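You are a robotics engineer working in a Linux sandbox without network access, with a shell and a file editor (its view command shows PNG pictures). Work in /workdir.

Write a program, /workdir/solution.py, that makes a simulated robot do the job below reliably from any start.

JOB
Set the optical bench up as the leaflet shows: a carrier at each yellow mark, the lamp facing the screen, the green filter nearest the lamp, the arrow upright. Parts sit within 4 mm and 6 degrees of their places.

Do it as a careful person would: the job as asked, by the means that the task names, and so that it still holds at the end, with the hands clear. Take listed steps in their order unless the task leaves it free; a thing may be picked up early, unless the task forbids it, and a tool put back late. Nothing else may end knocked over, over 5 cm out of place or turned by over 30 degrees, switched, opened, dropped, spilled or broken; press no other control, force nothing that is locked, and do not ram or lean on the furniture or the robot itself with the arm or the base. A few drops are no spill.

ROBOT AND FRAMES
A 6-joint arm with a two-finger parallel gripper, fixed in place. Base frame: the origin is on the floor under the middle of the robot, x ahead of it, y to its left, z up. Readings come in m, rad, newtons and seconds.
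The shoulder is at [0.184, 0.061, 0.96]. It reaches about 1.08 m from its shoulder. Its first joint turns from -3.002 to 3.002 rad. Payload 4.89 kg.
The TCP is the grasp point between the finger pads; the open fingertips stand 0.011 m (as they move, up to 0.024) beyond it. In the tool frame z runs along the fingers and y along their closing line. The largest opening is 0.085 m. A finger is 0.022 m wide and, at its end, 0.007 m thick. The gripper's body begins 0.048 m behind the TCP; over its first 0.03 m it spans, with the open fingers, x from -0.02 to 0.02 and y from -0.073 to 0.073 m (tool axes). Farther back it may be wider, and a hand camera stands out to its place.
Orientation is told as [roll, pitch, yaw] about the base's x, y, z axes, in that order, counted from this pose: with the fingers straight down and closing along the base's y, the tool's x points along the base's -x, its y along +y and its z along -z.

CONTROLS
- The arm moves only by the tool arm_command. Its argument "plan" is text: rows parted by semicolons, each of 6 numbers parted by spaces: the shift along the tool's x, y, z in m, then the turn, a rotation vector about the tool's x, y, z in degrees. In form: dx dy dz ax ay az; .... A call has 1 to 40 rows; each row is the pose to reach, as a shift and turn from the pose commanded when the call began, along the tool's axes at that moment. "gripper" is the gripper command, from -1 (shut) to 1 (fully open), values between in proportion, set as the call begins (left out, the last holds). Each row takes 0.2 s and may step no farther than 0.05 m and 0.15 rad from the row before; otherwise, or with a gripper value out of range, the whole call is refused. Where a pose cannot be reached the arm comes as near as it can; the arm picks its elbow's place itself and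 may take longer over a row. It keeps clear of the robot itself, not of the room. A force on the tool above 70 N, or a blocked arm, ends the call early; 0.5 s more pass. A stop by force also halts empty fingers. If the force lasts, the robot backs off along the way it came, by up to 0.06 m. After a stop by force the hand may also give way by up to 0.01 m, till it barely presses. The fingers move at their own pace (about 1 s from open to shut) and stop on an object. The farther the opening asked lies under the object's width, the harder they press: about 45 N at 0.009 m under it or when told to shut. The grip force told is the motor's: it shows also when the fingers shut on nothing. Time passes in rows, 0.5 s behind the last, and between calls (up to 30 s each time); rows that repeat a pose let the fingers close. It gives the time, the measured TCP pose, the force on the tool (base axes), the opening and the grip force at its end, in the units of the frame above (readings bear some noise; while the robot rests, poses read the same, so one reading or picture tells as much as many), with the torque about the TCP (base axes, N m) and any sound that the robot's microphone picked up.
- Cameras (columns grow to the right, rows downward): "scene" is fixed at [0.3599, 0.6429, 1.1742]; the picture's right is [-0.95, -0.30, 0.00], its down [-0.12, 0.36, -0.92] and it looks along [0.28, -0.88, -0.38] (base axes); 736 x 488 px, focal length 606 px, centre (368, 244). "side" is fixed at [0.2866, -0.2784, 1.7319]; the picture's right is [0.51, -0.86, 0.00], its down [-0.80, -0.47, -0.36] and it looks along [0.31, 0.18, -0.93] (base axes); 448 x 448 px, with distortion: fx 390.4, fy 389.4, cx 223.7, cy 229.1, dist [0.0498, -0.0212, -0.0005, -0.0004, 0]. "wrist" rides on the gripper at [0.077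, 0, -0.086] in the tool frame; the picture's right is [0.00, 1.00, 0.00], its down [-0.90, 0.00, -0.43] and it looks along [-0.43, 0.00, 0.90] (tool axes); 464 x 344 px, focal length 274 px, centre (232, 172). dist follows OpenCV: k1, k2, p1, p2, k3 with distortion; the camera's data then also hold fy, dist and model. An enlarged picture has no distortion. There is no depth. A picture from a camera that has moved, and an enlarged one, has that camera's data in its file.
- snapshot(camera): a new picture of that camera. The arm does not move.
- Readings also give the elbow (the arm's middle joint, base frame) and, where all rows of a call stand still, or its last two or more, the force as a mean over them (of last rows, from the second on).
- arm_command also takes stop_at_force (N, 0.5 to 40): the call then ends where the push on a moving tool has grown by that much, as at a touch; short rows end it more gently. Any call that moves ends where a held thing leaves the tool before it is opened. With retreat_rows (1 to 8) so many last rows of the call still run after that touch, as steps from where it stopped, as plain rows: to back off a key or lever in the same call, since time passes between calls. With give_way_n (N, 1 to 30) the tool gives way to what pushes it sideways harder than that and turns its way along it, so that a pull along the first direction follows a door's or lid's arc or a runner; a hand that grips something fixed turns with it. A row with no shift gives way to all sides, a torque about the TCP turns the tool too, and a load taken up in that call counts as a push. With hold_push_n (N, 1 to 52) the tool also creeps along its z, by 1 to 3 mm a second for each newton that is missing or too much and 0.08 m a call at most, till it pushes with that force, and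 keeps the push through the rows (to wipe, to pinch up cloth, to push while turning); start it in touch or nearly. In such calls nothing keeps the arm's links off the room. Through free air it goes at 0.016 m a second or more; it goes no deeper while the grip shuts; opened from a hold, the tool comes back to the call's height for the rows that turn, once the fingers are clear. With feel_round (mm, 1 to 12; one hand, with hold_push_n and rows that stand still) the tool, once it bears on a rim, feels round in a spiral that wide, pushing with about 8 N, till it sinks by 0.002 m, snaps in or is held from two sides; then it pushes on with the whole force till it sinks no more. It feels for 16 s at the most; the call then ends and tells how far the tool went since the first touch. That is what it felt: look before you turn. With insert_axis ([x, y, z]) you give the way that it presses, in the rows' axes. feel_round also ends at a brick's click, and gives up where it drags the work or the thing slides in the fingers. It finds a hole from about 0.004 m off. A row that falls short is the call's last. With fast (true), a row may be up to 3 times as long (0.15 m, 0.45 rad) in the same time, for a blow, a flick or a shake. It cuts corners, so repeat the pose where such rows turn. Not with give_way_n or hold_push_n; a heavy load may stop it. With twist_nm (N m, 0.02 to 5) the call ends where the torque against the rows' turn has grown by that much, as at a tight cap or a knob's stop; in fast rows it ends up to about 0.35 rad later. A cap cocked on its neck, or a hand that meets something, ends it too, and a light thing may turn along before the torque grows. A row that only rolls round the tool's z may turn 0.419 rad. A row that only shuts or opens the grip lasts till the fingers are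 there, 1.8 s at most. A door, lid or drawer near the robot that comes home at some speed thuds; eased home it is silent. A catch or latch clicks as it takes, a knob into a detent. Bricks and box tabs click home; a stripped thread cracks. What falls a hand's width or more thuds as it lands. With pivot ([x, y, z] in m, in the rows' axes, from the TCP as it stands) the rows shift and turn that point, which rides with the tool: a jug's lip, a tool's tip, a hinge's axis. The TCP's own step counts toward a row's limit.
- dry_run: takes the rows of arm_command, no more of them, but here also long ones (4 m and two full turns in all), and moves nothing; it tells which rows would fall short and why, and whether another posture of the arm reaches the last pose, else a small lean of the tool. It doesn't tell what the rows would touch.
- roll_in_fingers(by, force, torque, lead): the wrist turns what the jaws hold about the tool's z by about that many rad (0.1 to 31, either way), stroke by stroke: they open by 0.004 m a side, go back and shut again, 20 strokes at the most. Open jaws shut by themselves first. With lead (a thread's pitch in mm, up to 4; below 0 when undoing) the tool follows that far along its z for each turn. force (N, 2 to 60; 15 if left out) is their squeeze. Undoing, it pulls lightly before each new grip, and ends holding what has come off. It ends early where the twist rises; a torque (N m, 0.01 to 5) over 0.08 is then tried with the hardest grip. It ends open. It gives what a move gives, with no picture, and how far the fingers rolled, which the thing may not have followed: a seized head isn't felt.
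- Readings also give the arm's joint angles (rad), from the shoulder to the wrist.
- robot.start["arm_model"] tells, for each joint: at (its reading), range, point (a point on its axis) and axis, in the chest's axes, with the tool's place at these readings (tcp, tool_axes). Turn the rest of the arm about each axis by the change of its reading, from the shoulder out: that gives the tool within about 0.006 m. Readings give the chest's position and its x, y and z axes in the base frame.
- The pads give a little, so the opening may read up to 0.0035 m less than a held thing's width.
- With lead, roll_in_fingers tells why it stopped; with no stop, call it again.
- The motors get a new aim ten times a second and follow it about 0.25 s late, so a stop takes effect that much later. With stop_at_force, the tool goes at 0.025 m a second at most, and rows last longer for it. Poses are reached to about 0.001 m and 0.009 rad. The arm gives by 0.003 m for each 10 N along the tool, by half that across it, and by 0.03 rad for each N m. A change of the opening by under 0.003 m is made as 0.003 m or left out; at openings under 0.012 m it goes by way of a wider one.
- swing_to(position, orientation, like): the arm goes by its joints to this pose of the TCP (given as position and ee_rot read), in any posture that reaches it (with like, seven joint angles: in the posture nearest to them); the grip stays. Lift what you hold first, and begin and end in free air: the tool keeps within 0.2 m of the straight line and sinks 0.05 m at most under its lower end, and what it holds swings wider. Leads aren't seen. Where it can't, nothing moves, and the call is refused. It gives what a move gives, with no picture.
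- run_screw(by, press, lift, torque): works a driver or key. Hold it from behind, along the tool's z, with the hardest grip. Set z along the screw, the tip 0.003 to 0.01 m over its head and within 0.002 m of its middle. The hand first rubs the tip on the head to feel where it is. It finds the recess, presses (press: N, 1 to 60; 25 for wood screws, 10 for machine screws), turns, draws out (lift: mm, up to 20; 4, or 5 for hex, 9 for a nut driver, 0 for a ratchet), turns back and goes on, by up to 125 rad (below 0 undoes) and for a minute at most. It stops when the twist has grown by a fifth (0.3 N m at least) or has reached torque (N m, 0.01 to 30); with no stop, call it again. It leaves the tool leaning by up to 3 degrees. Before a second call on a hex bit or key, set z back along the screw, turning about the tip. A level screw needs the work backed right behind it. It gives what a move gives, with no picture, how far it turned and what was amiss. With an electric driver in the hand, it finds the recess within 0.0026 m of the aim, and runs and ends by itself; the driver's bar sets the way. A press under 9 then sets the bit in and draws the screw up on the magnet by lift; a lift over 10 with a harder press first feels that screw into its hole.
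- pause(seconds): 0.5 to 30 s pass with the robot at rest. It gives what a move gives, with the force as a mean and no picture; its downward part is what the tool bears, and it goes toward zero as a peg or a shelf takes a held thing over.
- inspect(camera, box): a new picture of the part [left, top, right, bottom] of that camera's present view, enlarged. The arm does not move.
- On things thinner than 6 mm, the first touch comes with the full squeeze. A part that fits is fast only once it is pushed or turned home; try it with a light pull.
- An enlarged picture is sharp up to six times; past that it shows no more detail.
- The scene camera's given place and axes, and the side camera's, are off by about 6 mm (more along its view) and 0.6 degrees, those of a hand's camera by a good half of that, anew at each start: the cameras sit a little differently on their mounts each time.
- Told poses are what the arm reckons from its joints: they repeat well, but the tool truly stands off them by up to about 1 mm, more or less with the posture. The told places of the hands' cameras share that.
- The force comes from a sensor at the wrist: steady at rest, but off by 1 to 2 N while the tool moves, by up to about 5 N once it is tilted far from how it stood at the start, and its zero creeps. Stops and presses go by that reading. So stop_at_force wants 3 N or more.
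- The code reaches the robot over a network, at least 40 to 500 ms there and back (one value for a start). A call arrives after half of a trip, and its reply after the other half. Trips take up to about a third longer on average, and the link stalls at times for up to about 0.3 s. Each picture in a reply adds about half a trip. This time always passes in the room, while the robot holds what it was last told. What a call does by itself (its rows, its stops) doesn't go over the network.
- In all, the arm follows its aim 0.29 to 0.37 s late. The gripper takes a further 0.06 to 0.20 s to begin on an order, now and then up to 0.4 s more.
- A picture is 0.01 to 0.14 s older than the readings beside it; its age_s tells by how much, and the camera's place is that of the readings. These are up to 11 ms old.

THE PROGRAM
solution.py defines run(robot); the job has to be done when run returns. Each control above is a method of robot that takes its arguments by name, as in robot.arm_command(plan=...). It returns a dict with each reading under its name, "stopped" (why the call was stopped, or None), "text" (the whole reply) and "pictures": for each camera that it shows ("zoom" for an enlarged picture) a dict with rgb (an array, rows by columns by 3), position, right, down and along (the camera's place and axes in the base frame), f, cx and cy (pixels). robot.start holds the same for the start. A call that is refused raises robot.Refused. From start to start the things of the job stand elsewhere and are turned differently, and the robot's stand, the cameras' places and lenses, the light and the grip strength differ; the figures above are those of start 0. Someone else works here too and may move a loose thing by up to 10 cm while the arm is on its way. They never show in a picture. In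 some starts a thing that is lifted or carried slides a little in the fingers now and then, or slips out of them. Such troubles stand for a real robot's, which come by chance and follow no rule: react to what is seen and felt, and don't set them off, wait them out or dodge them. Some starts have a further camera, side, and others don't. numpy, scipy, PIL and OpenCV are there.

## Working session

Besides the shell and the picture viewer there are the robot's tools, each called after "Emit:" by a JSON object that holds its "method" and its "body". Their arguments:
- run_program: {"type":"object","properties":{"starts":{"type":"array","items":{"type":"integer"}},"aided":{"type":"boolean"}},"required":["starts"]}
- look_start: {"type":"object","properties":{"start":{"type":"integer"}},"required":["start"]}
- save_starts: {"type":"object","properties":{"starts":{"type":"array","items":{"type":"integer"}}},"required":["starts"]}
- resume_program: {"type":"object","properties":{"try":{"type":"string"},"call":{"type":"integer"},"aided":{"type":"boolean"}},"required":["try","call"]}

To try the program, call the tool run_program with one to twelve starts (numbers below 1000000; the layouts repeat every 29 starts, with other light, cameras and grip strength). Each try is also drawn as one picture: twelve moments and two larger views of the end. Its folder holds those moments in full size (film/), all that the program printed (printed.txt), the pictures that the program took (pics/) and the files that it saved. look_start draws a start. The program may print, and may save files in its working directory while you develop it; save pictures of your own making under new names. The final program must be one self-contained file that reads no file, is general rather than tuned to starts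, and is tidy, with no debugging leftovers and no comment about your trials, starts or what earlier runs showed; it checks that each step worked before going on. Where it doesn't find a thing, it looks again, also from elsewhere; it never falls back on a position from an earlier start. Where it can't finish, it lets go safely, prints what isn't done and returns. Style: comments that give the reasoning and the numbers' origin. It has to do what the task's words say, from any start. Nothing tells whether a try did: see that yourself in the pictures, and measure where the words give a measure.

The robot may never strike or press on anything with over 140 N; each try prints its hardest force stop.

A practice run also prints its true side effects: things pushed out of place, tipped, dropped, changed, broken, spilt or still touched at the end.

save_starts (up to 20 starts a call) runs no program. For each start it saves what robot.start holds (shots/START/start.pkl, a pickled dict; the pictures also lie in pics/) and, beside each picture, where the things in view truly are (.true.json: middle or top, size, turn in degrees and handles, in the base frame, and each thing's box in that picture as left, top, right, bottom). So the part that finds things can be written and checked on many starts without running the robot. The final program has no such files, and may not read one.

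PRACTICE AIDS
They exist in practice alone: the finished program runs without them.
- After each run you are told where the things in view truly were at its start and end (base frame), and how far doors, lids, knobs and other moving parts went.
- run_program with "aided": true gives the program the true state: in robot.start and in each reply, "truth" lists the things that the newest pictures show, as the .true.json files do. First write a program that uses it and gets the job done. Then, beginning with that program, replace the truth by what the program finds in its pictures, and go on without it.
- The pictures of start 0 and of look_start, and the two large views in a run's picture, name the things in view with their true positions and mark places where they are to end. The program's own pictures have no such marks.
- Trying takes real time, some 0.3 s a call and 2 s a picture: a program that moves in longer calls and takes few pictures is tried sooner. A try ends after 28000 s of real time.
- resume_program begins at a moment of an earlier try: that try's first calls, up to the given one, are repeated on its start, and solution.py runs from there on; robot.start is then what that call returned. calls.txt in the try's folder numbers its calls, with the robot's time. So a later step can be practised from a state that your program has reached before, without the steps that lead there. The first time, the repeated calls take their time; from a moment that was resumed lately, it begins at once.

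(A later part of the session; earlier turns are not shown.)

```bash
cd /workdir && cat src/k_job.py
```

```text
# ---------------------------------------------------------------- the job

# The leaflet's steps in their order: each part, and what it goes onto or into.
STEPS = {f"carrier {n}": "rail" for n in range(1, 6)} | {
    "lamp": "carrier 1", "double frame": "carrier 2", "single frame": "carrier 3",
    "lens": "carrier 4", "wide frame": "carrier 5", "filter": "double frame",
    "arrow": "double frame", "aperture": "single frame", "screen": "wide frame"}

# How deep each kind of foot goes in, and how far off it may be as it enters: the grooves
# have 0.5 mm of play and no lead-in, while posts and the ridge have 2 mm tapers.
DEPTH = {"channel": 0.012, "post": 0.022, "plate": 0.038}
AIM = {"channel": 0.9 * MM, "post": 0.9 * MM, "plate": 0.25 * MM}
TOUCH = 5           # newtons that count as meeting something
SQUEEZE = 0.009     # how far under a part's width the jaws are sent, for their full force


class Job:
    def __init__(self, robot):
        self.arm, self.scene = Arm(robot), Scene()
        self.planner = Planner(self.arm.model, self.scene)
        self.part = self.grip = None        # what the hand holds, and how
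        self.held = self.anchor = None      # its pose in the tool frame: now, and since it last slid
        self.origin = None                  # where it was taken from
        self.doubts = False                 # whether something unforeseen calls for taking stock
        self.laps = 0

    # ------------------------------------------------------------ moving and looking

    def travel(self, goal, opening=None):
        """Go to a pose through free air."""
        load = (self.part, self.held) if self.part else None
        widest = max(self.arm.opening, opening or 0)
        path = self.planner.route(self.arm.pose, goal, widest, load)
        if path is None:
            raise NoWay("no free way")
        if not self.arm.follow(path + [goal], opening):
            self.doubts = True
            raise Trouble("the arm was stopped on its way")

    def overview(self):
        """Pictures of the whole table from two arcs round the robot, 0.2 m above its shoulder;
        they show each spot from at least two sides. Each lap looks from slightly elsewhere."""
        base, views = self.arm.model.base, []
        aside, inward = [(0, 0), (5, 0.05), (-5, -0.04)][self.laps % 3]
        self.laps += 1
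        for radius, tilt, bearings in [(0.47 - inward, 8, np.linspace(38, -57, 6)),
                                       (0.76 - abs(inward), 3, np.linspace(-57, 27, 8))]:
            for bearing in bearings + aside:
                R = turn(Z, bearing)
                goal = pose(R @ turn(Y, tilt) @ DOWN, base + R @ [radius, 0, 0.19])
                if self.scene.height is None:
                    above = self.planner.raised(self.arm.pose, goal[2, 3])
                    path = line(self.arm.pose, above, 0.035) + self.planner.arc(above, goal)
                    self.arm.follow(path + [goal], FULL_OPENING)
                else:
                    with contextlib.suppress(NoWay):
                        self.travel(goal, FULL_OPENING)
                views.append(self.arm.picture())
        return views

    def close_ups(self, thing, points, distance_to=0.23, spin=0):
        """Enlarged pictures of some points of a thing, from up to three sides."""
        middle = (points.min(0) + points.max(0)) / 2
        some = points[::len(points) // 60 + 1]
        views = []
        for tool in self.planner.looks(middle, some, 3, self.scene.solids(thing), self.arm.pose,
                                       distance_to, spin):
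            with contextlib.suppress(NoWay):
                self.travel(tool, FULL_OPENING)
                views.append(self.arm.picture(middle + 1.15 * (points - middle)))
        return views

    def get_bearings(self):
        """Find the table and the rail, measure the camera's seat on it, and find the rest."""
        scene, views = self.scene, []
        for _ in range(3):
            views += self.overview()
            self.arm.optics.learn_tint(views)
            scene.find_table(views)
            if scene.find_rail(views):
                break
        else:
            raise Trouble("the rail is not to be seen")
        rail, leaflet = scene["rail"], scene["leaflet"]
        scene.height = rail.pose[2, 3]
        scene.locate(leaflet, views)        # the one thing tall enough to be in the way
        # Only a turn of the wrist tells a camera that sits aside from a rail that lies aside.
        end = apply(rail.pose, rail.shape.skin[rail.shape.skin[:, 0] < -0.13])
        ends = [view for spin in (-115, 0, 115) for view in self.close_ups(rail, end, 0.28, spin)]
        for _ in range(2):
            rail.pose = calibrate(self.arm.optics, rail.shape, rail.pose, views + ends)
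            scene.read_marks(views)
        scene.find_table(views, rail.pose[2, 3])
        leaflet.pose = None
        scene.take_stock(views)
        # The carriers are alike: number them along the rail, which keeps their ways short.
        carriers = [scene[name] for name, base in STEPS.items() if base == "rail"]
        found = sorted((c.pose for c in carriers if c.pose is not None),
                       key=lambda T: (inv(rail.pose) @ T)[0, 3])
        for carrier, T in itertools.zip_longest(carriers, found):
            carrier.pose = T

    def look_for(self, thing, near=None, but_not=()):
        """Take stock of the whole table anew, with a closer look round a point if given."""
        views, self.doubts = self.overview(), False
        if near is not None:
            patch = grid(*(near[:2, None] + np.linspace(-0.1, 0.1, 5)), [self.scene.height])
            views += self.close_ups(thing, patch.reshape(-1, 3), 0.3)
        self.scene.take_stock(views, {thing: but_not})

    def examine(self, thing):
        """Measure a part's pose from close by. If it is not there, look for it all over."""
        scene, mistaken = self.scene, []
        for _ in range(6):
            if thing.pose is None:
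                self.look_for(thing, mistaken[0] if mistaken else None, mistaken)
            if thing.pose is None:
                continue
            expected = thing.middle
            views = self.close_ups(thing, apply(thing.pose, thing.shape.skin))
            T, score = scene.find(thing, views, expected) if len(views) > 1 else (None, 0)
            if score < 0.22:
                thing.pose = None
                mistaken.append(expected)
                continue
            thing.pose, quality = refine(thing.shape, T, views, scene.solids(thing), FREE,
                                         blurs=(0.6, 0.4, 0.3))
            if np.linalg.norm(thing.middle - expected) > 0.02:
                self.look_for(thing)        # someone has been here, and may have moved more
            elif quality > 0.5:
                return
            else:
                thing.pose = None
        raise Trouble(f"the {thing.name} is not to be found")

    # ------------------------------------------------------------ places

    def goals(self, part):
        """The poses in which a part is at its place, given where its base is now."""
        rail, base = self.scene["rail"].pose, self.scene[STEPS[part.name]]
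        if base.pose is None:
            raise Trouble(f"the {base.name} is gone")
        along = unit(rail[:3, 0] * [1, 1, 0])
        level = np.column_stack([along, np.cross(Z, along), Z])
        if part.foot == "channel":
            mark = self.scene.marks[list(STEPS).index(part.name)]
            T = pose(level, apply(rail, np.array([mark, 0, 0.022])))
        elif part.foot == "post":
            # The part's +y, which is where the lamp shines, points up the scale to the screen.
            T = pose(level @ turn(Z, -90), apply(base.pose, np.array(base.seats["post"][0]) * MM))
        else:
            grooves = [base.pose @ pose(p=np.array(seat) * MM) for seat in base.seats["plate"]]
            T = (min if part.name == "filter" else max)(grooves, key=lambda T: T[:3, 3] @ along)
        return [T @ twin for twin in part.twins]

    def misplacement(self, part):
        """How far a part is from its place, as a share of the 4 mm and 6 degrees allowed."""
        return min(max(np.linalg.norm(apply(T, part.shape.middle) - part.middle) / 0.004,
                       angle(T, part.pose) / 6) for T in self.goals(part))

    # ------------------------------------------------------------ picking and placing

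    def pick(self, part, grip, room):
        """Take a part and lift it clear. It is looked at again just before the jaws go round
        it, since it may have been moved."""
        arm, scene = self.arm, self.scene

        def look():
            view = arm.picture(apply(part.pose, part.shape.corners))
            T, quality = refine(part.shape, part.pose, [view], scene.solids(part),
                                (0.7, 0.7, 0.4, 0.4, 0.4, 0.5), blurs=(1, 0.6, 0.35))
            if quality < 0.4:
                raise Trouble(f"the {part.name} is no longer where it was")
            part.pose = T

        hover = backed(part.pose @ grip.tool, RUN_UP)
        self.travel(hover, grip.opened(room))
        look()
        try:
            if not arm.slide_to(part.pose @ grip.tool, 0.005, TOUCH):
                self.doubts = True
                raise Trouble(f"the hand met something on its way to the {part.name}")
            look()
            arm.settle(part.pose @ grip.tool, 0.9 * MM)
            arm.jaws(grip.width - SQUEEZE)
            if not -min(0.0045, grip.width / 2) < arm.opening - grip.width < 0.003:
                arm.jaws(grip.opened(room))
                raise Trouble(f"the jaws did not close squarely on the {part.name}")
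        except Trouble:
            arm.slide_to(hover, 0.008)
            raise
        self.part, self.grip, self.origin = part, grip, part.pose
        self.held = self.anchor = inv(arm.pose) @ part.pose
        up = shifted(arm.pose, RUN_UP * self.planner.way_out(part, part.pose))
        if not arm.slide_to(up, 0.005, 20):
            raise Trouble(f"the {part.name} did not come up")
        self.sight()

    def holds(self):
        """Whether the part is still between the jaws; empty, they close further."""
        return self.arm.opening > self.grip.width - min(0.005, self.grip.width / 2)

    def let_go(self, room):
        """Open the jaws and draw the hand back along the fingers."""
        self.part.pose, self.part = self.arm.pose @ self.held, None
        self.arm.jaws(self.grip.opened(room))
        self.arm.slide_to(backed(self.arm.pose, RUN_UP), 0.008)

    def sight(self, base=None):
        """Measure how the part sits in the jaws, and in the same picture where its base is:
        what the camera gets wrong about the one, it gets wrong about the other."""
        arm, part, scene = self.arm, self.part, self.scene
        if not self.holds():
            raise Trouble(f"the {part.name} has slipped out")
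        points = apply(arm.pose @ self.anchor, part.shape.corners)
        view = arm.picture(np.vstack([points + 0.008 * Z, points - (0.04 if base else 0.015) * Z]))
        T, quality, slid = scene.in_jaws(part, self.grip, arm.pose @ self.anchor, view)
        if quality < 0.35:
            raise Trouble(f"the {part.name} is not to be seen in the jaws")
        part.pose, self.held = T, inv(arm.pose) @ T
        if slid:
            self.anchor = self.held
        if base is not None:
            play = (0.7, 0.7, 0.3, 0.4, 0.4, 0.6) if base.pinches else (1, 1, 0.2, 0.02, 0.02, 0.05)
            T, quality = refine(base.shape, base.pose, [view], scene.solids(base), play,
                                blurs=(1.5, 1, 0.6, 0.35, 0.25))
            if quality < 0.3:
                self.doubts = True
                raise Trouble(f"the {base.name} is no longer where it was")
            base.pose = T

    def insert(self, seat, base=None):
        """Lower the held part into a seat, a function that gives the part's pose there. Where
        it stands up on a rim, lift it, look again and try a little to one side."""
        arm, part = self.arm, self.part
        depth = DEPTH[part.foot]

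        def tool(height, aside=(0, 0)):
            return seat() @ pose(p=(*aside, height)) @ inv(self.held)

        def short():
            return (inv(seat()) @ arm.pose @ self.held)[2, 3]

        self.travel(tool(depth + 0.016))
        self.sight(base)
        if self.planner.clearance(tool(0), arm.opening, but=part) < 0:
            raise Trouble(f"the {part.name} has slid too far in the jaws")
        asides = [(0, 0)] * 3 + [(0, 1), (0, -1), (1, 0), (-1, 0), (1, 1), (-1, -1), (1, -1), (-1, 1)]
        for aside in np.array(asides) * 2 * AIM[part.foot]:
            arm.slide_to(tool(depth + 0.002, aside), 0.003, TOUCH)
            self.sight(base)
            arm.settle(tool(depth + 0.002, aside), AIM[part.foot])
            entered, near = tool(depth - 0.004, aside), tool(0.002, aside)
            arm.follow(line(arm.pose, entered, 0.001) + line(entered, near, 0.003)
                       + line(near, tool(-0.0015, aside), 0.0005), touch=TOUCH)
            if short() > 0.003:
                self.sight()
            # Over half way in, a part is guided and sinks home by itself.
            if short() < 0.45 * depth:
                return
            arm.slide_to(shifted(arm.pose, (depth + 0.003 - short()) * Z), 0.004)
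        raise Trouble(f"the {part.name} does not go in")

    def lay_down(self, goal):
        """Lower the held part until it touches what is under it."""
        arm = self.arm
        self.travel(shifted(goal, 0.025 * Z) @ inv(self.held))
        self.sight()
        near, through = (shifted(goal, by * Z) @ inv(self.held) for by in (0.003, -0.003))
        arm.follow(line(arm.pose, near, 0.004, 2) + line(near, through, 0.0006), touch=4)

    def put_back(self):
        if self.part.foot != "channel" and self.origin[2, 2] > 0.99:
            self.insert(lambda: self.origin)
        else:
            self.lay_down(self.origin)

    def set_aside(self):
        """Set the part on the bare table just as it hangs in the jaws."""
        T = self.arm.pose @ self.held
        corners = apply(T, self.part.shape.corners)
        for spot in self.planner.free_spots(self.part)[:1]:
            over = spot - np.r_[corners.mean(0)[:2], corners[:, 2].min() - 0.04]
            self.travel(shifted(self.arm.pose, over))
        self.arm.slide_to(shifted(self.arm.pose, -0.06 * Z), 0.003, 4)

    def unload(self):
        """Empty the hand after a trouble, and take stock if the part has fallen."""
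        part = self.part
        for way in self.put_back, self.set_aside, self.set_aside:
            self.arm.jaws(self.grip.width - SQUEEZE)
            if not self.holds():
                fallen_from = (self.arm.pose @ self.held @ np.r_[part.shape.middle, 1])[:3]
                self.part = part.pose = None
                self.arm.slide_to(backed(self.arm.pose, 0.02), 0.008, TOUCH)
                self.look_for(part, fallen_from)
                return
            try:
                way()
                break
            except Trouble as trouble:
                print(f"{part.name}: {trouble}")
        self.let_go(4 * MM)

    def move(self, part):
        """One handover: to the part's place, or to the table if it has to be gripped anew."""
        goals = self.goals(part)
        move = self.planner.next_move(part, goals)
        if move is None:
            raise Trouble(f"no grip on the {part.name} is free")
        _, grip, room, goal, room_after = move
        self.pick(part, grip, room)
        if any(goal is T for T in goals):
            self.insert(lambda: min(self.goals(part), key=lambda T: angle(T, goal)),
                        self.scene[STEPS[part.name]])
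        else:
            self.lay_down(goal)
        self.let_go(room_after)

    def fit(self, part):
        """Bring a part to its place, once its base is seen at its own. Returns how many times
        the part was handled, or None if it is not at its place in the end."""
        base, troubles = self.scene[STEPS[part.name]], collections.Counter()
        for handled in range(10):
            try:
                if self.part:
                    self.unload()
                if self.doubts:
                    self.look_for(part)
                self.examine(part)
                if base.pose is not None and self.misplacement(part) < 0.8:
                    return handled
                if base.pinches and self.fit(base) is None:
                    break
                self.move(part)
            # A picture that shows too little of a thing can leave a fit without a solution.
            except (Trouble, ValueError) as trouble:
                print(f"{part.name}: {trouble}")
                troubles[str(trouble)] += 1
                if troubles[str(trouble)] == 3:
                    break
        return None

    def withdraw(self):
        """End with an empty hand, well above the bench."""
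        if self.part:
            self.unload()
        self.travel(self.planner.raised(self.arm.pose, self.scene.height + 0.35))

    def run(self):
        """Work through the steps, then check them all again until nothing needs handling."""
        handled = dict.fromkeys(STEPS)
        try:
            self.get_bearings()
            for _ in range(4):
                handled = {name: self.fit(self.scene[name]) for name in STEPS}
                if not any(handled.values()):
                    break
            self.withdraw()
        except Trouble as trouble:
            print(f"Stopped: {trouble}.")
        for name, times in handled.items():
            if times is None:
                print(f"Not done: the {name} is not at its place.")


def run(robot):
    Job(robot).run()
```

```bash
cd /workdir && cat src/h_scene.py src/j_arm.py src/z_debug.py
```

```text
# ---------------------------------------------------------------- what stands where

# The part of the room that the arm can reach, ahead of the robot.
REACH_X, REACH_Y = (0.25, 1.15), (-0.85, 0.65)
RAIL_X = np.arange(-360, 360, 0.5)      # mm along the rail, to well beyond its ends


class Scene:
    """The table and the things on it, as far as they have been seen."""

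    def __init__(self):
        self.things = kit()
        self.rng = np.random.default_rng(0)
        self.height = self.top = self.bare = self.marks = None

    def __getitem__(self, name):
        return self.things[name]

    def others(self, *but):
        return [t for t in self.things.values() if t.pose is not None and t not in but]

    def solids(self, *but):
        return [t.solid for t in self.others(*but)]

    def find_table(self, views, height=None):
        """The table's height is that at which the views agree best on what is table top;
        its outline is the hull of the large patches of that colour."""
        def shares(height, step):
            cells = grid(np.arange(*REACH_X, step), np.arange(*REACH_Y, step), [height])[:, :, 0]
            share, count = vote(views, cells.reshape(-1, 3), "table")
            return cells, share.reshape(cells.shape[:2]), count.reshape(cells.shape[:2])

        def discord(height):
            _, share, count = shares(height, 6 * MM)
            return np.sum(share * (1 - share) * (count > 1)) / (np.sum(share * (count > 1)) + 1)

        if height is None:
            height = min(np.arange(0.56, 0.92, 0.02), key=discord)
            height = min(height + np.arange(-15, 16, 3) * MM, key=discord)
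        cells, share, _ = shares(height, 5 * MM)
        labels, _ = ndimage.label(ndimage.binary_opening(share > 0.7, iterations=3))
        sizes = np.bincount(labels.ravel())
        patches = (labels > 0) & (sizes[labels] > 0.05 * sizes[1:].max())
        self.height, self.top = height, ConvexHull(cells[patches][:, :2]).equations
        room = ndimage.distance_transform_edt(patches) * 5 * MM
        self.bare = cells[::4, ::4][room[::4, ::4] > 0.04]

    def off_table(self, points):
        """How far points lie outside the table's outline."""
        return (points[..., :2] @ self.top[:, :2].T + self.top[:, 2]).max(-1)

    def find_rail(self, views):
        """The rail is where five yellow patches, each the size of a mark, lie on a line."""
        step = 2 * MM
        cells = grid(np.arange(*REACH_X, step), np.arange(*REACH_Y, step), [self.height + 0.018])
        share, _ = vote(views, cells.reshape(-1, 3), "yellow")
        labels, n = ndimage.label(share.reshape(cells.shape[:2]) > 0.4)
        patches = [cells[labels == k + 1][:, 0] for k in range(n)]
        spots = np.array([p.mean(0) for p in patches if 500 < len(p) * (step / MM)**2 < 1800])
        guesses = []
        for a, b in itertools.permutations(spots, 2):
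            along = unit(b - a)
            row = spots[np.linalg.norm(np.cross(spots - a, along), axis=1) < 6 * MM]
            places = np.sort((row - a) @ along)
            if len(row) == 5 and np.ptp(places) < min(0.47, np.linalg.norm(b - a) + MM):
                R = np.column_stack([along, np.cross(Z, along), Z])
                # The scale lies 29 mm beside the ridge, with all marks within the ridge's ends.
                guesses += [(pose(R, a + R @ [x, 0.029, -0.018]), (places - x) / MM)
                            for x in np.arange(places[-1] - 0.235, places[0] + 0.235, 3 * MM)]
        if not guesses:
            return False
        plain = rail_shape([1000])
        sketches = [Sketch(view, spots.mean(0), []) for view in views]
        scores = likeness(plain, np.array([T[:3, :3] for T, _ in guesses]),
                          np.array([apply(T, plain.middle) for T, _ in guesses]), sketches, 2.5)
        T, marks = guesses[scores.argmax()]
        rail = self.things.setdefault("rail", Thing("rail", plain, "white", two_faced=False))
        rail.shape = rail_shape(marks)
        rail.pose, _ = refine(rail.shape, T, views, [], (8, 8, 15, 0.1, 0.1, 1),
                              blurs=(8, 6, 5, 4, 3, 2))
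        # Its long edges say nothing of where it ends: there the dark feet stick out beside
        # the plate, and the table begins.
        feet = self.along_rail(views, (34, 38, 42), 10, "dark")
        table = self.along_rail(views, (-30, -15, 0, 15), 14, "table")

        def endings(middle):
            out = np.abs(RAIL_X - middle)
            return ((feet - table)[(out > 222) & (out < 248)].mean()
                    + (table - feet)[(out > 258) & (out < 284)].mean())

        rail.pose = rail.pose @ pose(p=max(np.arange(-70, 70), key=endings) * MM * X)
        if not self.read_marks(views):
            return False
        rail.pose, _ = refine(rail.shape, rail.pose, views, [], (8, 8, 8, 0.1, 0.1, 1),
                              blurs=(4, 3, 2, 1.5))
        return True

    def along_rail(self, views, ys, z, colour):
        """How much of a colour shows at each RAIL_X, on a strip given in the rail's frame."""
        strip = apply(self["rail"].pose, grid(RAIL_X, ys, [z]).reshape(-1, 3) * MM)
        return vote(views, strip, colour)[0].reshape(len(RAIL_X), -1).mean(1)

    def read_marks(self, views):
        """Measure the middles of the yellow marks along the rail."""
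        yellow = self.along_rail(views, np.arange(-40, -17, 2), 18, "yellow") > 0.3
        labels, n = ndimage.label(ndimage.binary_closing(yellow, iterations=8) & (abs(RAIL_X) < 250))
        runs = [RAIL_X[labels == k + 1] for k in range(n)]
        marks = [run.mean() for run in runs if np.ptp(run) > 25]
        if len(marks) == 5:
            self.marks = np.array(marks) * MM
            self["rail"].shape = rail_shape(marks)
        return len(marks) == 5

    def patches(self, thing, views, around=None):
        """Clouds of points in the air that the views show in the thing's colour and that no
        other thing accounts for."""
        step = 6 * MM
        spans = [REACH_X, REACH_Y] if around is None else around[:2, None] + [-0.075, 0.075]
        cells = grid(*(np.arange(*span, step) for span in spans),
                     self.height + np.arange(2, 130 if thing.pinches else 40, 8) * MM)
        points = cells.reshape(-1, 3)
        share, count = vote(views, points, thing.colour)
        k = np.flatnonzero((share > 0.6) & (count >= min(2, len(views))))
        k = k[self.off_table(points[k]) < 0.01]
        for other in self.others(thing):
            if thing.colour in other.shape.colours and len(k):
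                k = k[other.shape.gap(apply(inv(other.pose), points[k])) > 8 * MM]
        mask = np.zeros(len(points), bool)
        mask[k] = True
        labels, _ = ndimage.label(mask.reshape(cells.shape[:3]), np.ones((3, 3, 3)))
        sizes = np.bincount(labels.ravel())[1:]
        return [cells[labels == k + 1] for k in np.argsort(-sizes)[:10] if sizes[k] >= 5]

    def guesses(self, thing, clouds, at_rest):
        """Orientations and middles that put the thing's colour into the clouds: at rest on
        the table, or else in any orientation and up to 30 mm above it."""
        shape, rng, n = thing.shape, self.rng, 1000
        painted = shape.skin[(shape.colours == thing.colour) & (shape.skin[:, 2] < 0.09)]
        anchor, corners = painted.mean(0) - shape.middle, shape.corners - shape.middle
        for cloud in clouds:
            R = Rotation.random(n, rng).as_matrix()
            if at_rest:
                R = Rotation.from_euler("z", rng.random((n, 1)) * 2 * np.pi).as_matrix()
                R = R @ rng.choice(thing.rests, n)
            heights = self.height - (R[:, 2] @ corners.T).min(1) + R[:, 2] @ anchor
            heights += 0 if at_rest else 0.03 * rng.random(n)**2
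            # A cloud is drawn out towards the cameras, so only its slice at that height counts.
            near = np.exp(-0.5 * ((heights[:, None] - cloud[::3, 2]) / 0.008)**2) + 1e-12
            centres = near @ cloud[::3] / near.sum(1, keepdims=True)
            some = cloud[::3][(near * rng.random(near.shape)).argmax(1)]
            places = centres + (some - centres) * rng.random((n, 1))**2
            yield R, np.c_[places[:, :2], heights] - R @ anchor

    def seats(self, thing):
        """The poses in which a part could stand in a hole or slot of another thing."""
        return [holder.pose @ pose(turn(Z, yaw), np.array(seat) * MM)
                for holder in self.others(thing) for seat in holder.seats.get(thing.foot, ())
                for yaw in ((0, 90, 180, 270)[:4 // len(thing.twins)] if thing.foot == "post" else (0,))]

    def plausibility(self, thing, T, views):
        """From 1 down to 0 for a pose that is mostly hidden, since its few edges match too
        easily; and halved if it rests neither on the table nor on another thing."""
        shape, others = thing.shape, self.others(thing)
        points = apply(T, shape.probes[::len(shape.probes) // 40])
        shown = 1 - np.mean([hidden(points, v.camera[:3, 3], self.solids(thing)) for v in views])
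        flat = (thing.rests[:, 2] @ T[2, :3]).max() > 0.97
        borne = (flat and apply(T, shape.corners)[:, 2].min() < self.height + 0.004
                 or any(separation(shape, T, t.shape, t.pose) < 0.003 for t in others))
        return min(1, shown / 0.45) * (1 if borne else 0.5)

    def find(self, thing, views, around=None, but_not=()):
        """Search the views for a thing, all over the table or round a point, `but_not` near
        some points. Returns its likeliest pose and a score; true finds score 0.25 to 0.7."""
        shape, solids = thing.shape, self.solids(thing)
        near = np.array([0.7, 0, self.height]) if around is None else around

        def covers(eye):
            """Nearer parts may hide this one, and what others show of its colour is no evidence."""
            depth = np.inf if around is None else np.linalg.norm(around - eye)
            return [([p for p in t.shape.pieces if p.colour == thing.colour or t.pinches
                      and np.linalg.norm(apply(t.pose, p.middle) - eye) < depth], t.pose)
                    for t in self.others(thing)]

        sketches = [Sketch(view, near, covers(view.camera[:3, 3])) for view in views]

        def rate(poses, blur):
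            return likeness(shape, np.array([T[:3, :3] for T in poses]),
                            np.array([apply(T, shape.middle) for T in poses]), sketches, blur)

        def allowed(point):
            return all(np.linalg.norm(point - other) > 0.035 for other in but_not)

        def judged(T, play, favour):
            T, quality = refine(shape, T, views, solids, play, blurs=(2, 1.3, 0.8, 0.5))
            favour *= self.plausibility(thing, T, views) * allowed(apply(T, shape.middle))
            return T, favour * quality * np.sqrt(rate([T], 1)[0])

        # A seat hides some of a part's colour, and is where it most likely is.
        seats = [T for T in self.seats(thing) if self.is_vacant(thing, T)
                 and (around is None or np.linalg.norm(apply(T, shape.middle) - around) < 0.075)]
        found = [(None, 0) if thing.pose is None else judged(thing.pose, thing.play, 1.1)]
        if seats:
            found += [judged(seats[k], SEATED, 1.3) for k in np.argsort(-rate(seats, 2))[:3]]
        clouds = self.patches(thing, views, around) if max(s for _, s in found) < 0.45 else []
        clouds = [cloud for cloud in clouds if allowed(cloud.mean(0))]
        bred = []
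        for at_rest in (True, False)[:bool(clouds) * (1 + bool(thing.pinches))]:
            R, middle = map(np.vstack, zip(*bred, *self.guesses(thing, clouds, at_rest)))
            bred.append(search(shape, R, middle, sketches, self.height, at_rest, self.rng))
            poses = [pose(R, middle - R @ shape.middle) for R, middle in zip(*bred[-1])]
            found += [judged(T, thing.play, 1 if at_rest else 0.9)
                      for T in poses if not self.overlaps(thing, T)]
        best = max(found, key=lambda fit: fit[1])[0]
        if best is not None and thing.lookalikes:
            poses = [best @ change for change in thing.lookalikes]
            found += [judged(poses[k], thing.play, 1) for k in np.argsort(-rate(poses, 1.5))[:3]]
        return max(found, key=lambda fit: fit[1])

    def confirms(self, thing, views):
        """Whether the views still show a thing's edges at its pose."""
        play = (1, 1, 1, 1, 1, 1) if thing.pinches else LEVEL
        return refine(thing.shape, thing.pose, views, self.solids(thing), play, blurs=(1.5, 1))[1] > 0.3

    def overlaps(self, thing, T):
        """Whether over a third of a thing would lie inside or just on others in this pose."""
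        points = apply(T, thing.shape.skin[::5])
        return any(np.mean(t.shape.gap(apply(inv(t.pose), points)) < 0) > 0.35
                   for t in self.others(thing))

    def is_vacant(self, thing, T):
        return all(np.linalg.norm(t.middle - apply(T, thing.shape.middle)) > 0.014
                   for t in self.others(thing) if t.pinches)

    def locate(self, thing, views, but_not=()):
        """Search the whole table for a thing. The search is one of chance, and what never gets
        a closer look is given more rounds of it."""
        thing.pose = None
        for _ in range(1 if thing.pinches else 4):
            thing.pose, score = self.find(thing, views, but_not=but_not)
            if score > 0.36:
                break
        if score < 0.15:
            thing.pose = None

    def take_stock(self, views, but_not=None):
        """Check each thing against an overview, and search for those that have gone.
        `but_not` gives for some things the points near which they are known not to be."""
        if not self.confirms(self["rail"], views):
            self.find_rail(views)
        for thing in self.others(self["rail"]):
            if not self.confirms(thing, views):
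                thing.pose = None
        for thing in self.things.values():
            if thing.pose is None:
                self.locate(thing, views, (but_not or {}).get(thing, ()))

    def in_jaws(self, part, grip, expected, view):
        """A held part's pose in a view, how well it fits, and whether the part has slid from
        where it is expected. Between flat pads it can only slide, and turn about the closing
        line; a round part may roll as well."""
        shape, solids = part.shape, self.solids(part)
        jaws = pose(view.tool[:3, :3], apply(expected, grip.point))
        T, quality = refine(shape, expected, [view], solids, (0.4, 0.4, 0.4, 0.4, 0.5, 0.5), jaws,
                            blurs=(0.8, 0.5, 0.35, 0.25))
        shifts = np.arange(-16, 17, 2) * MM
        slips = grid(shifts, [0], shifts, [0], np.radians(np.arange(-30, 31, 3)), [0]).reshape(-1, 6)
        turns = jaws[:3, :3] @ Rotation.from_rotvec(slips[:, 3:]).as_matrix() @ jaws[:3, :3].T
        R = turns @ expected[:3, :3]
        middle = apply(jaws, slips[:, :3]) + turns @ (apply(expected, shape.middle) - jaws[:3, 3])
        sketch = Sketch(view, jaws[:3, 3], [])
        edge, edges, _, _ = sketch.tally(shape, R, middle, 1.5)
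        # Shiny parts lose their colour from so near, so edges alone also pick some guesses.
        best = {k for scores in (edge / (edges + 0.2), likeness(shape, R, middle, [sketch], 1.5))
                for k in distinct(R, middle, scores, 4, 0.004, 7)}
        seeds = [expected] + [pose(R[k], middle[k] - R[k] @ shape.middle) for k in best]
        if shape.round.any():
            seeds += [expected @ roll for roll in part.lookalikes[:2] + part.lookalikes[-2:]]

        def merit(fit):
            """The farther a slide, the more evidence it takes."""
            moved = np.linalg.norm(apply(fit[0], grip.point) - jaws[:3, 3])
            return fit[1] - 0.015 - 2 * moved - 0.001 * angle(fit[0], expected)

        other = max((refine(shape, seed, [view], solids, (2, 0.6, 2, 2, 3, 2), jaws,
                            blurs=(2, 1.3, 0.8, 0.5, 0.35, 0.25)) for seed in seeds), key=merit)
        return (*other, True) if merit(other) > quality else (T, quality, False)


# ---------------------------------------------------------------- driving the arm

class Trouble(Exception):
    """A step did not go as it should; the job looks again and tries anew."""


class NoWay(Trouble):
    """No free way leads to a pose; the arm has not moved."""


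class Arm:
    """The robot's controls in terms of poses. All poses are in the frame in which the hand
    camera's place is told; the tool's readings differ from that by a small fixed shift."""

    def __init__(self, robot):
        self.robot, self.model, self.optics = robot, Kinematics(robot.start), Optics()
        self.lens = robot.start["pictures"]["wrist"]
        self.shifts = []
        self.read(robot.start)
        self.view(self.lens)
        self.aim = self.pose        # where the last command puts the tool, on average

    def read(self, reply):
        self.told = pose(Rotation.from_euler("xyz", reply["ee_rot"]).as_matrix() @ DOWN,
                         reply["position"])
        self.opening, self.squeeze = reply["finger_gap"], reply["finger_force"]

    @property
    def pose(self):
        return shifted(self.told, np.mean(self.shifts, 0))

    def view(self, picture):
        view = View(picture, self.opening, self.optics)
        self.shifts.append(view.tool[:3, 3] - self.told[:3, 3])
        return view

    def picture(self, points=None):
        """A picture of the hand camera, enlarged to the given points."""
        size = np.array(self.lens["rgb"].shape[1::-1])
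        low, high = np.zeros(2), size
        if points is not None:
            local = apply(inv(self.pose @ CAMERA), points)
            pixels = local[:, :2] / np.maximum(local[:, 2:], 0.02) * self.lens["f"] + size / 2
            pixels = np.clip(pixels, 0, size)
            span = size * np.clip(np.max((np.ptp(pixels, axis=0) + 24) / size), 0.2, 1)
            low = np.clip((pixels.min(0) + pixels.max(0) - span) / 2, 0, size - span)
            high = low + span
        box = [int(v) for v in (*low, *high)]
        return self.view(self.robot.inspect(camera="wrist", box=box)["pictures"]["zoom"])

    def follow(self, path, opening=None, touch=None):
        """Move through the poses; the jaws set off for `opening` at once. With `touch`, stop
        at a push of so many newtons. Returns whether the arm got to the end."""
        options = {} if touch is None else {"stop_at_force": touch}
        if opening is not None:
            options["gripper"] = float(np.clip(2 * opening / FULL_OPENING - 1, -1, 1))
        for first in range(0, len(path), 40):
            poses = path[first:first + 40]
            rows = [untwist(inv(self.aim) @ T) for T in poses]
            plan = "; ".join(" ".join(f"{v:.5f}" for v in (*row[:3], *np.degrees(row[3:])))
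                             for row in rows)
            try:
                reply = self.robot.arm_command(plan=plan, **options)
            except self.robot.Refused as refusal:
                raise Trouble(f"a move was refused: {refusal}") from refusal
            self.read(reply)
            if reply["stopped"] or distance(self.pose, poses[-1]) > 0.005:
                self.aim = self.pose
                return False
            # Each joint stops a little off its aim by chance; only what lasts is taken out.
            self.aim = poses[-1] @ twist(0.3 * untwist(inv(poses[-1]) @ self.pose))
        return True

    def slide_to(self, goal, step, touch=None):
        """Move straight to a pose, `step` metres a row."""
        return self.follow(line(self.pose, goal, step, 2), touch=touch)

    def settle(self, goal, within):
        """Bring the tool to within a sideways distance of a pose next to it. The joints do not
        follow steps under about 1 mm, so each try starts from a few millimetres off."""
        for _ in range(5):
            if np.hypot(*(self.pose - goal)[:2, 3]) > within or distance(self.pose, goal) > 3 * within:
                self.follow([shifted(goal, np.array([1.5, 1.5, 2.5]) * MM)] * 2 + [goal] * 2)

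    def jaws(self, opening):
        self.follow([self.aim], opening)


# DEBUG LAYER
import pickle, time, traceback, os
np.set_printoptions(precision=2, suppress=True, linewidth=200)
_log = []; _J = [None]; _n = [0]; _t = [0]; _c0 = time.process_time()
_f = open('log.txt', 'w'); _print = print
def _p(*a): _print('%6.1f|%4.0f' % (_t[0], time.process_time() - _c0), *a, file=_f, flush=True)
def print(*a): _print(*a, file=_f, flush=True); _print('%.0f' % _t[0], *a)
def _fmt(T): return '%s %s' % ((T[:3, 3] * 1000).round(1), np.degrees(rotvec(T[:3, :3])).round(1))
def _wrap(cls, name, after=None, before=None):
    f = getattr(cls, name)
    def g(self, *a, **k):
        if before: before(self, *a, **k)
        r = f(self, *a, **k)
        if after: after(self, r, *a, **k)
        return r
    setattr(cls, name, g)
def _read(s, r, reply):
    _t[0] = reply['t']; s.last = reply
    if reply.get('stopped') or 'out of reach' in reply['text']:
        _p('   STOP', (reply['stopped'] or '').replace('the force on the tool changed by as much as was asked; the commanded pose now lies on the row\'s line, as far along as the tool got', 'F'), reply['contact_force'], [l for l in reply['text'].split('\n') if 'reach' in l or 'sound' in l or 'heard' in l])
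    else:
        x = [l for l in reply['text'].split('\n') if 'sound' in l or 'heard' in l]
        if x: _p('   SOUND', x)
_wrap(Arm, 'read', _read)
def _view(s, v, pic):
    v.n = _n[0]; _n[0] += 1
    sc = _J[0].scene if _J[0] else None
    if _n[0] > 520: raise SystemError('too many pictures')
    _log.append(dict(n=v.n, t=_t[0], pic={k: (x if k != 'rgb' else cv2.imencode('.png', x)[1]) for k, x in pic.items()}, opening=s.opening, mount=s.optics.mount.copy(), tint=s.optics.tint,
                     poses={n: t.pose for n, t in sc.things.items()} if sc else {}, height=sc and sc.height, marks=sc and sc.marks, top=sc and sc.top, bare=None, fits=[]))
_wrap(Arm, 'view', _view)
_refine = refine; _quiet = [0]
def refine(shape, T, views, solids, play, *a, **k):
    U, q = _refine(shape, T, views, solids, play, *a, **k)
    if not _quiet[0] and _J[0] and views:
        name = min((t for t in _J[0].scene.things.values() if t.shape is shape), key=lambda t: 9 if t.pose is None else distance(t.pose, U)).name
        _log[views[-1].n]['fits'].append((name, U, q))
        _p('   fit', name, 'v%d' % views[-1].n, 'q %.2f' % q, 'd', ((apply(U, shape.middle) - apply(T, shape.middle)) * 1000).round(1), np.degrees(rotvec(U[:3, :3] @ T[:3, :3].T)).round(1))
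    return U, q
def _q(n):
    def f(*a, **k): _quiet[0] += n
    return f
def _found(s, r, thing, views, around=None, but_not=()):
    _quiet[0] -= 1
    _p('  find', thing.name, 'v%d' % views[-1].n, '%.2f' % r[1], None if r[0] is None else (apply(r[0], thing.shape.middle).round(4).tolist(), round(float(np.degrees(np.arccos(min(1, r[0][2, 2])))))))
_wrap(Scene, 'find', _found, _q(1))
_conf = Scene.confirms
def _confirms(s, thing, views):
    _quiet[0] += 1; r = _conf(s, thing, views); _quiet[0] -= 1
    if not r: _p('  gone', thing.name)
    return r
Scene.confirms = _confirms
def _mv(s, r, thing, goals):
    if r is None: _p('  NO PLAN'); return
    c, g, r0, goal, r1 = r
    _p('  plan %.1f' % c, 'rank %.1f w %.0f' % (g.rank, g.width * 1000), 'lean %.0f %.0f' % (lean(thing.pose @ g.tool), lean(goal @ g.tool)), 'room', r0, r1, 'direct' if any(goal is T for T in goals) else 'VIA ' + _fmt(goal))
_wrap(Planner, 'next_move', _mv)
_wrap(Job, 'fit', before=lambda s, p: _p('==', p.name))
_wrap(Arm, 'jaws', lambda s, r, o: _p('   jaws %.1f -> %.1f %.0fN' % (o * 1000, s.opening * 1000, s.squeeze), s.last['contact_force']))
_wrap(Arm, 'settle', lambda s, r, g, *a: _p('   settle', _fmt(inv(g) @ s.pose)))
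def _inj(s, r, part, grip, e, v):
    _quiet[0] -= 1; _log[v.n]['fits'].append((part.name, r[0], r[1]))
    _p('   held v%d q %.2f' % (v.n, r[1]), _fmt(inv(v.tool) @ r[0] @ grip.tool @ pose(p=(0, 0, 0))), 'SLID %.1f %.1f' % (np.linalg.norm(apply(r[0], grip.point) - apply(e, grip.point)) * 1000, angle(r[0], e)) if r[2] else '')
_wrap(Scene, 'in_jaws', _inj, _q(1))
def _ins(s, r, seat, base=None): _p('   in, short %.1f' % ((inv(seat()) @ s.arm.pose @ s.held)[2, 3] * 1000), s.arm.last['contact_force'])
_wrap(Job, 'insert', _ins)
def _mis(s, r, part):
    T = min(s.goals(part), key=lambda T: angle(T, part.pose))
    if r < 3: _p('  mis %.2f' % r, _fmt(inv(T) @ part.pose))
_wrap(Job, 'misplacement', _mis)
_wrap(Job, 'get_bearings', lambda s, r: _p('mount', (untwist(s.arm.optics.mount) * 1000).round(1), 'marks', s.scene.marks * 1000, 'h %.4f' % s.scene.height))
def run(robot):
    j = Job(robot); _J[0] = j
    try: j.run()
    except Exception: print(traceback.format_exc()[-900:])
    _log[-1].update(end={n: t.pose for n, t in j.scene.things.items()}, bare=j.scene.bare, start={k: v for k, v in robot.start.items() if k != 'pictures'})
    pickle.dump(_log, open('log.pkl', 'wb'))
    import resource
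    _p('END'); _print('END', _n[0], 'pics', int(time.process_time() - _c0), 'cpu', resource.getrusage(0).ru_maxrss // 1000, 'MB')
```

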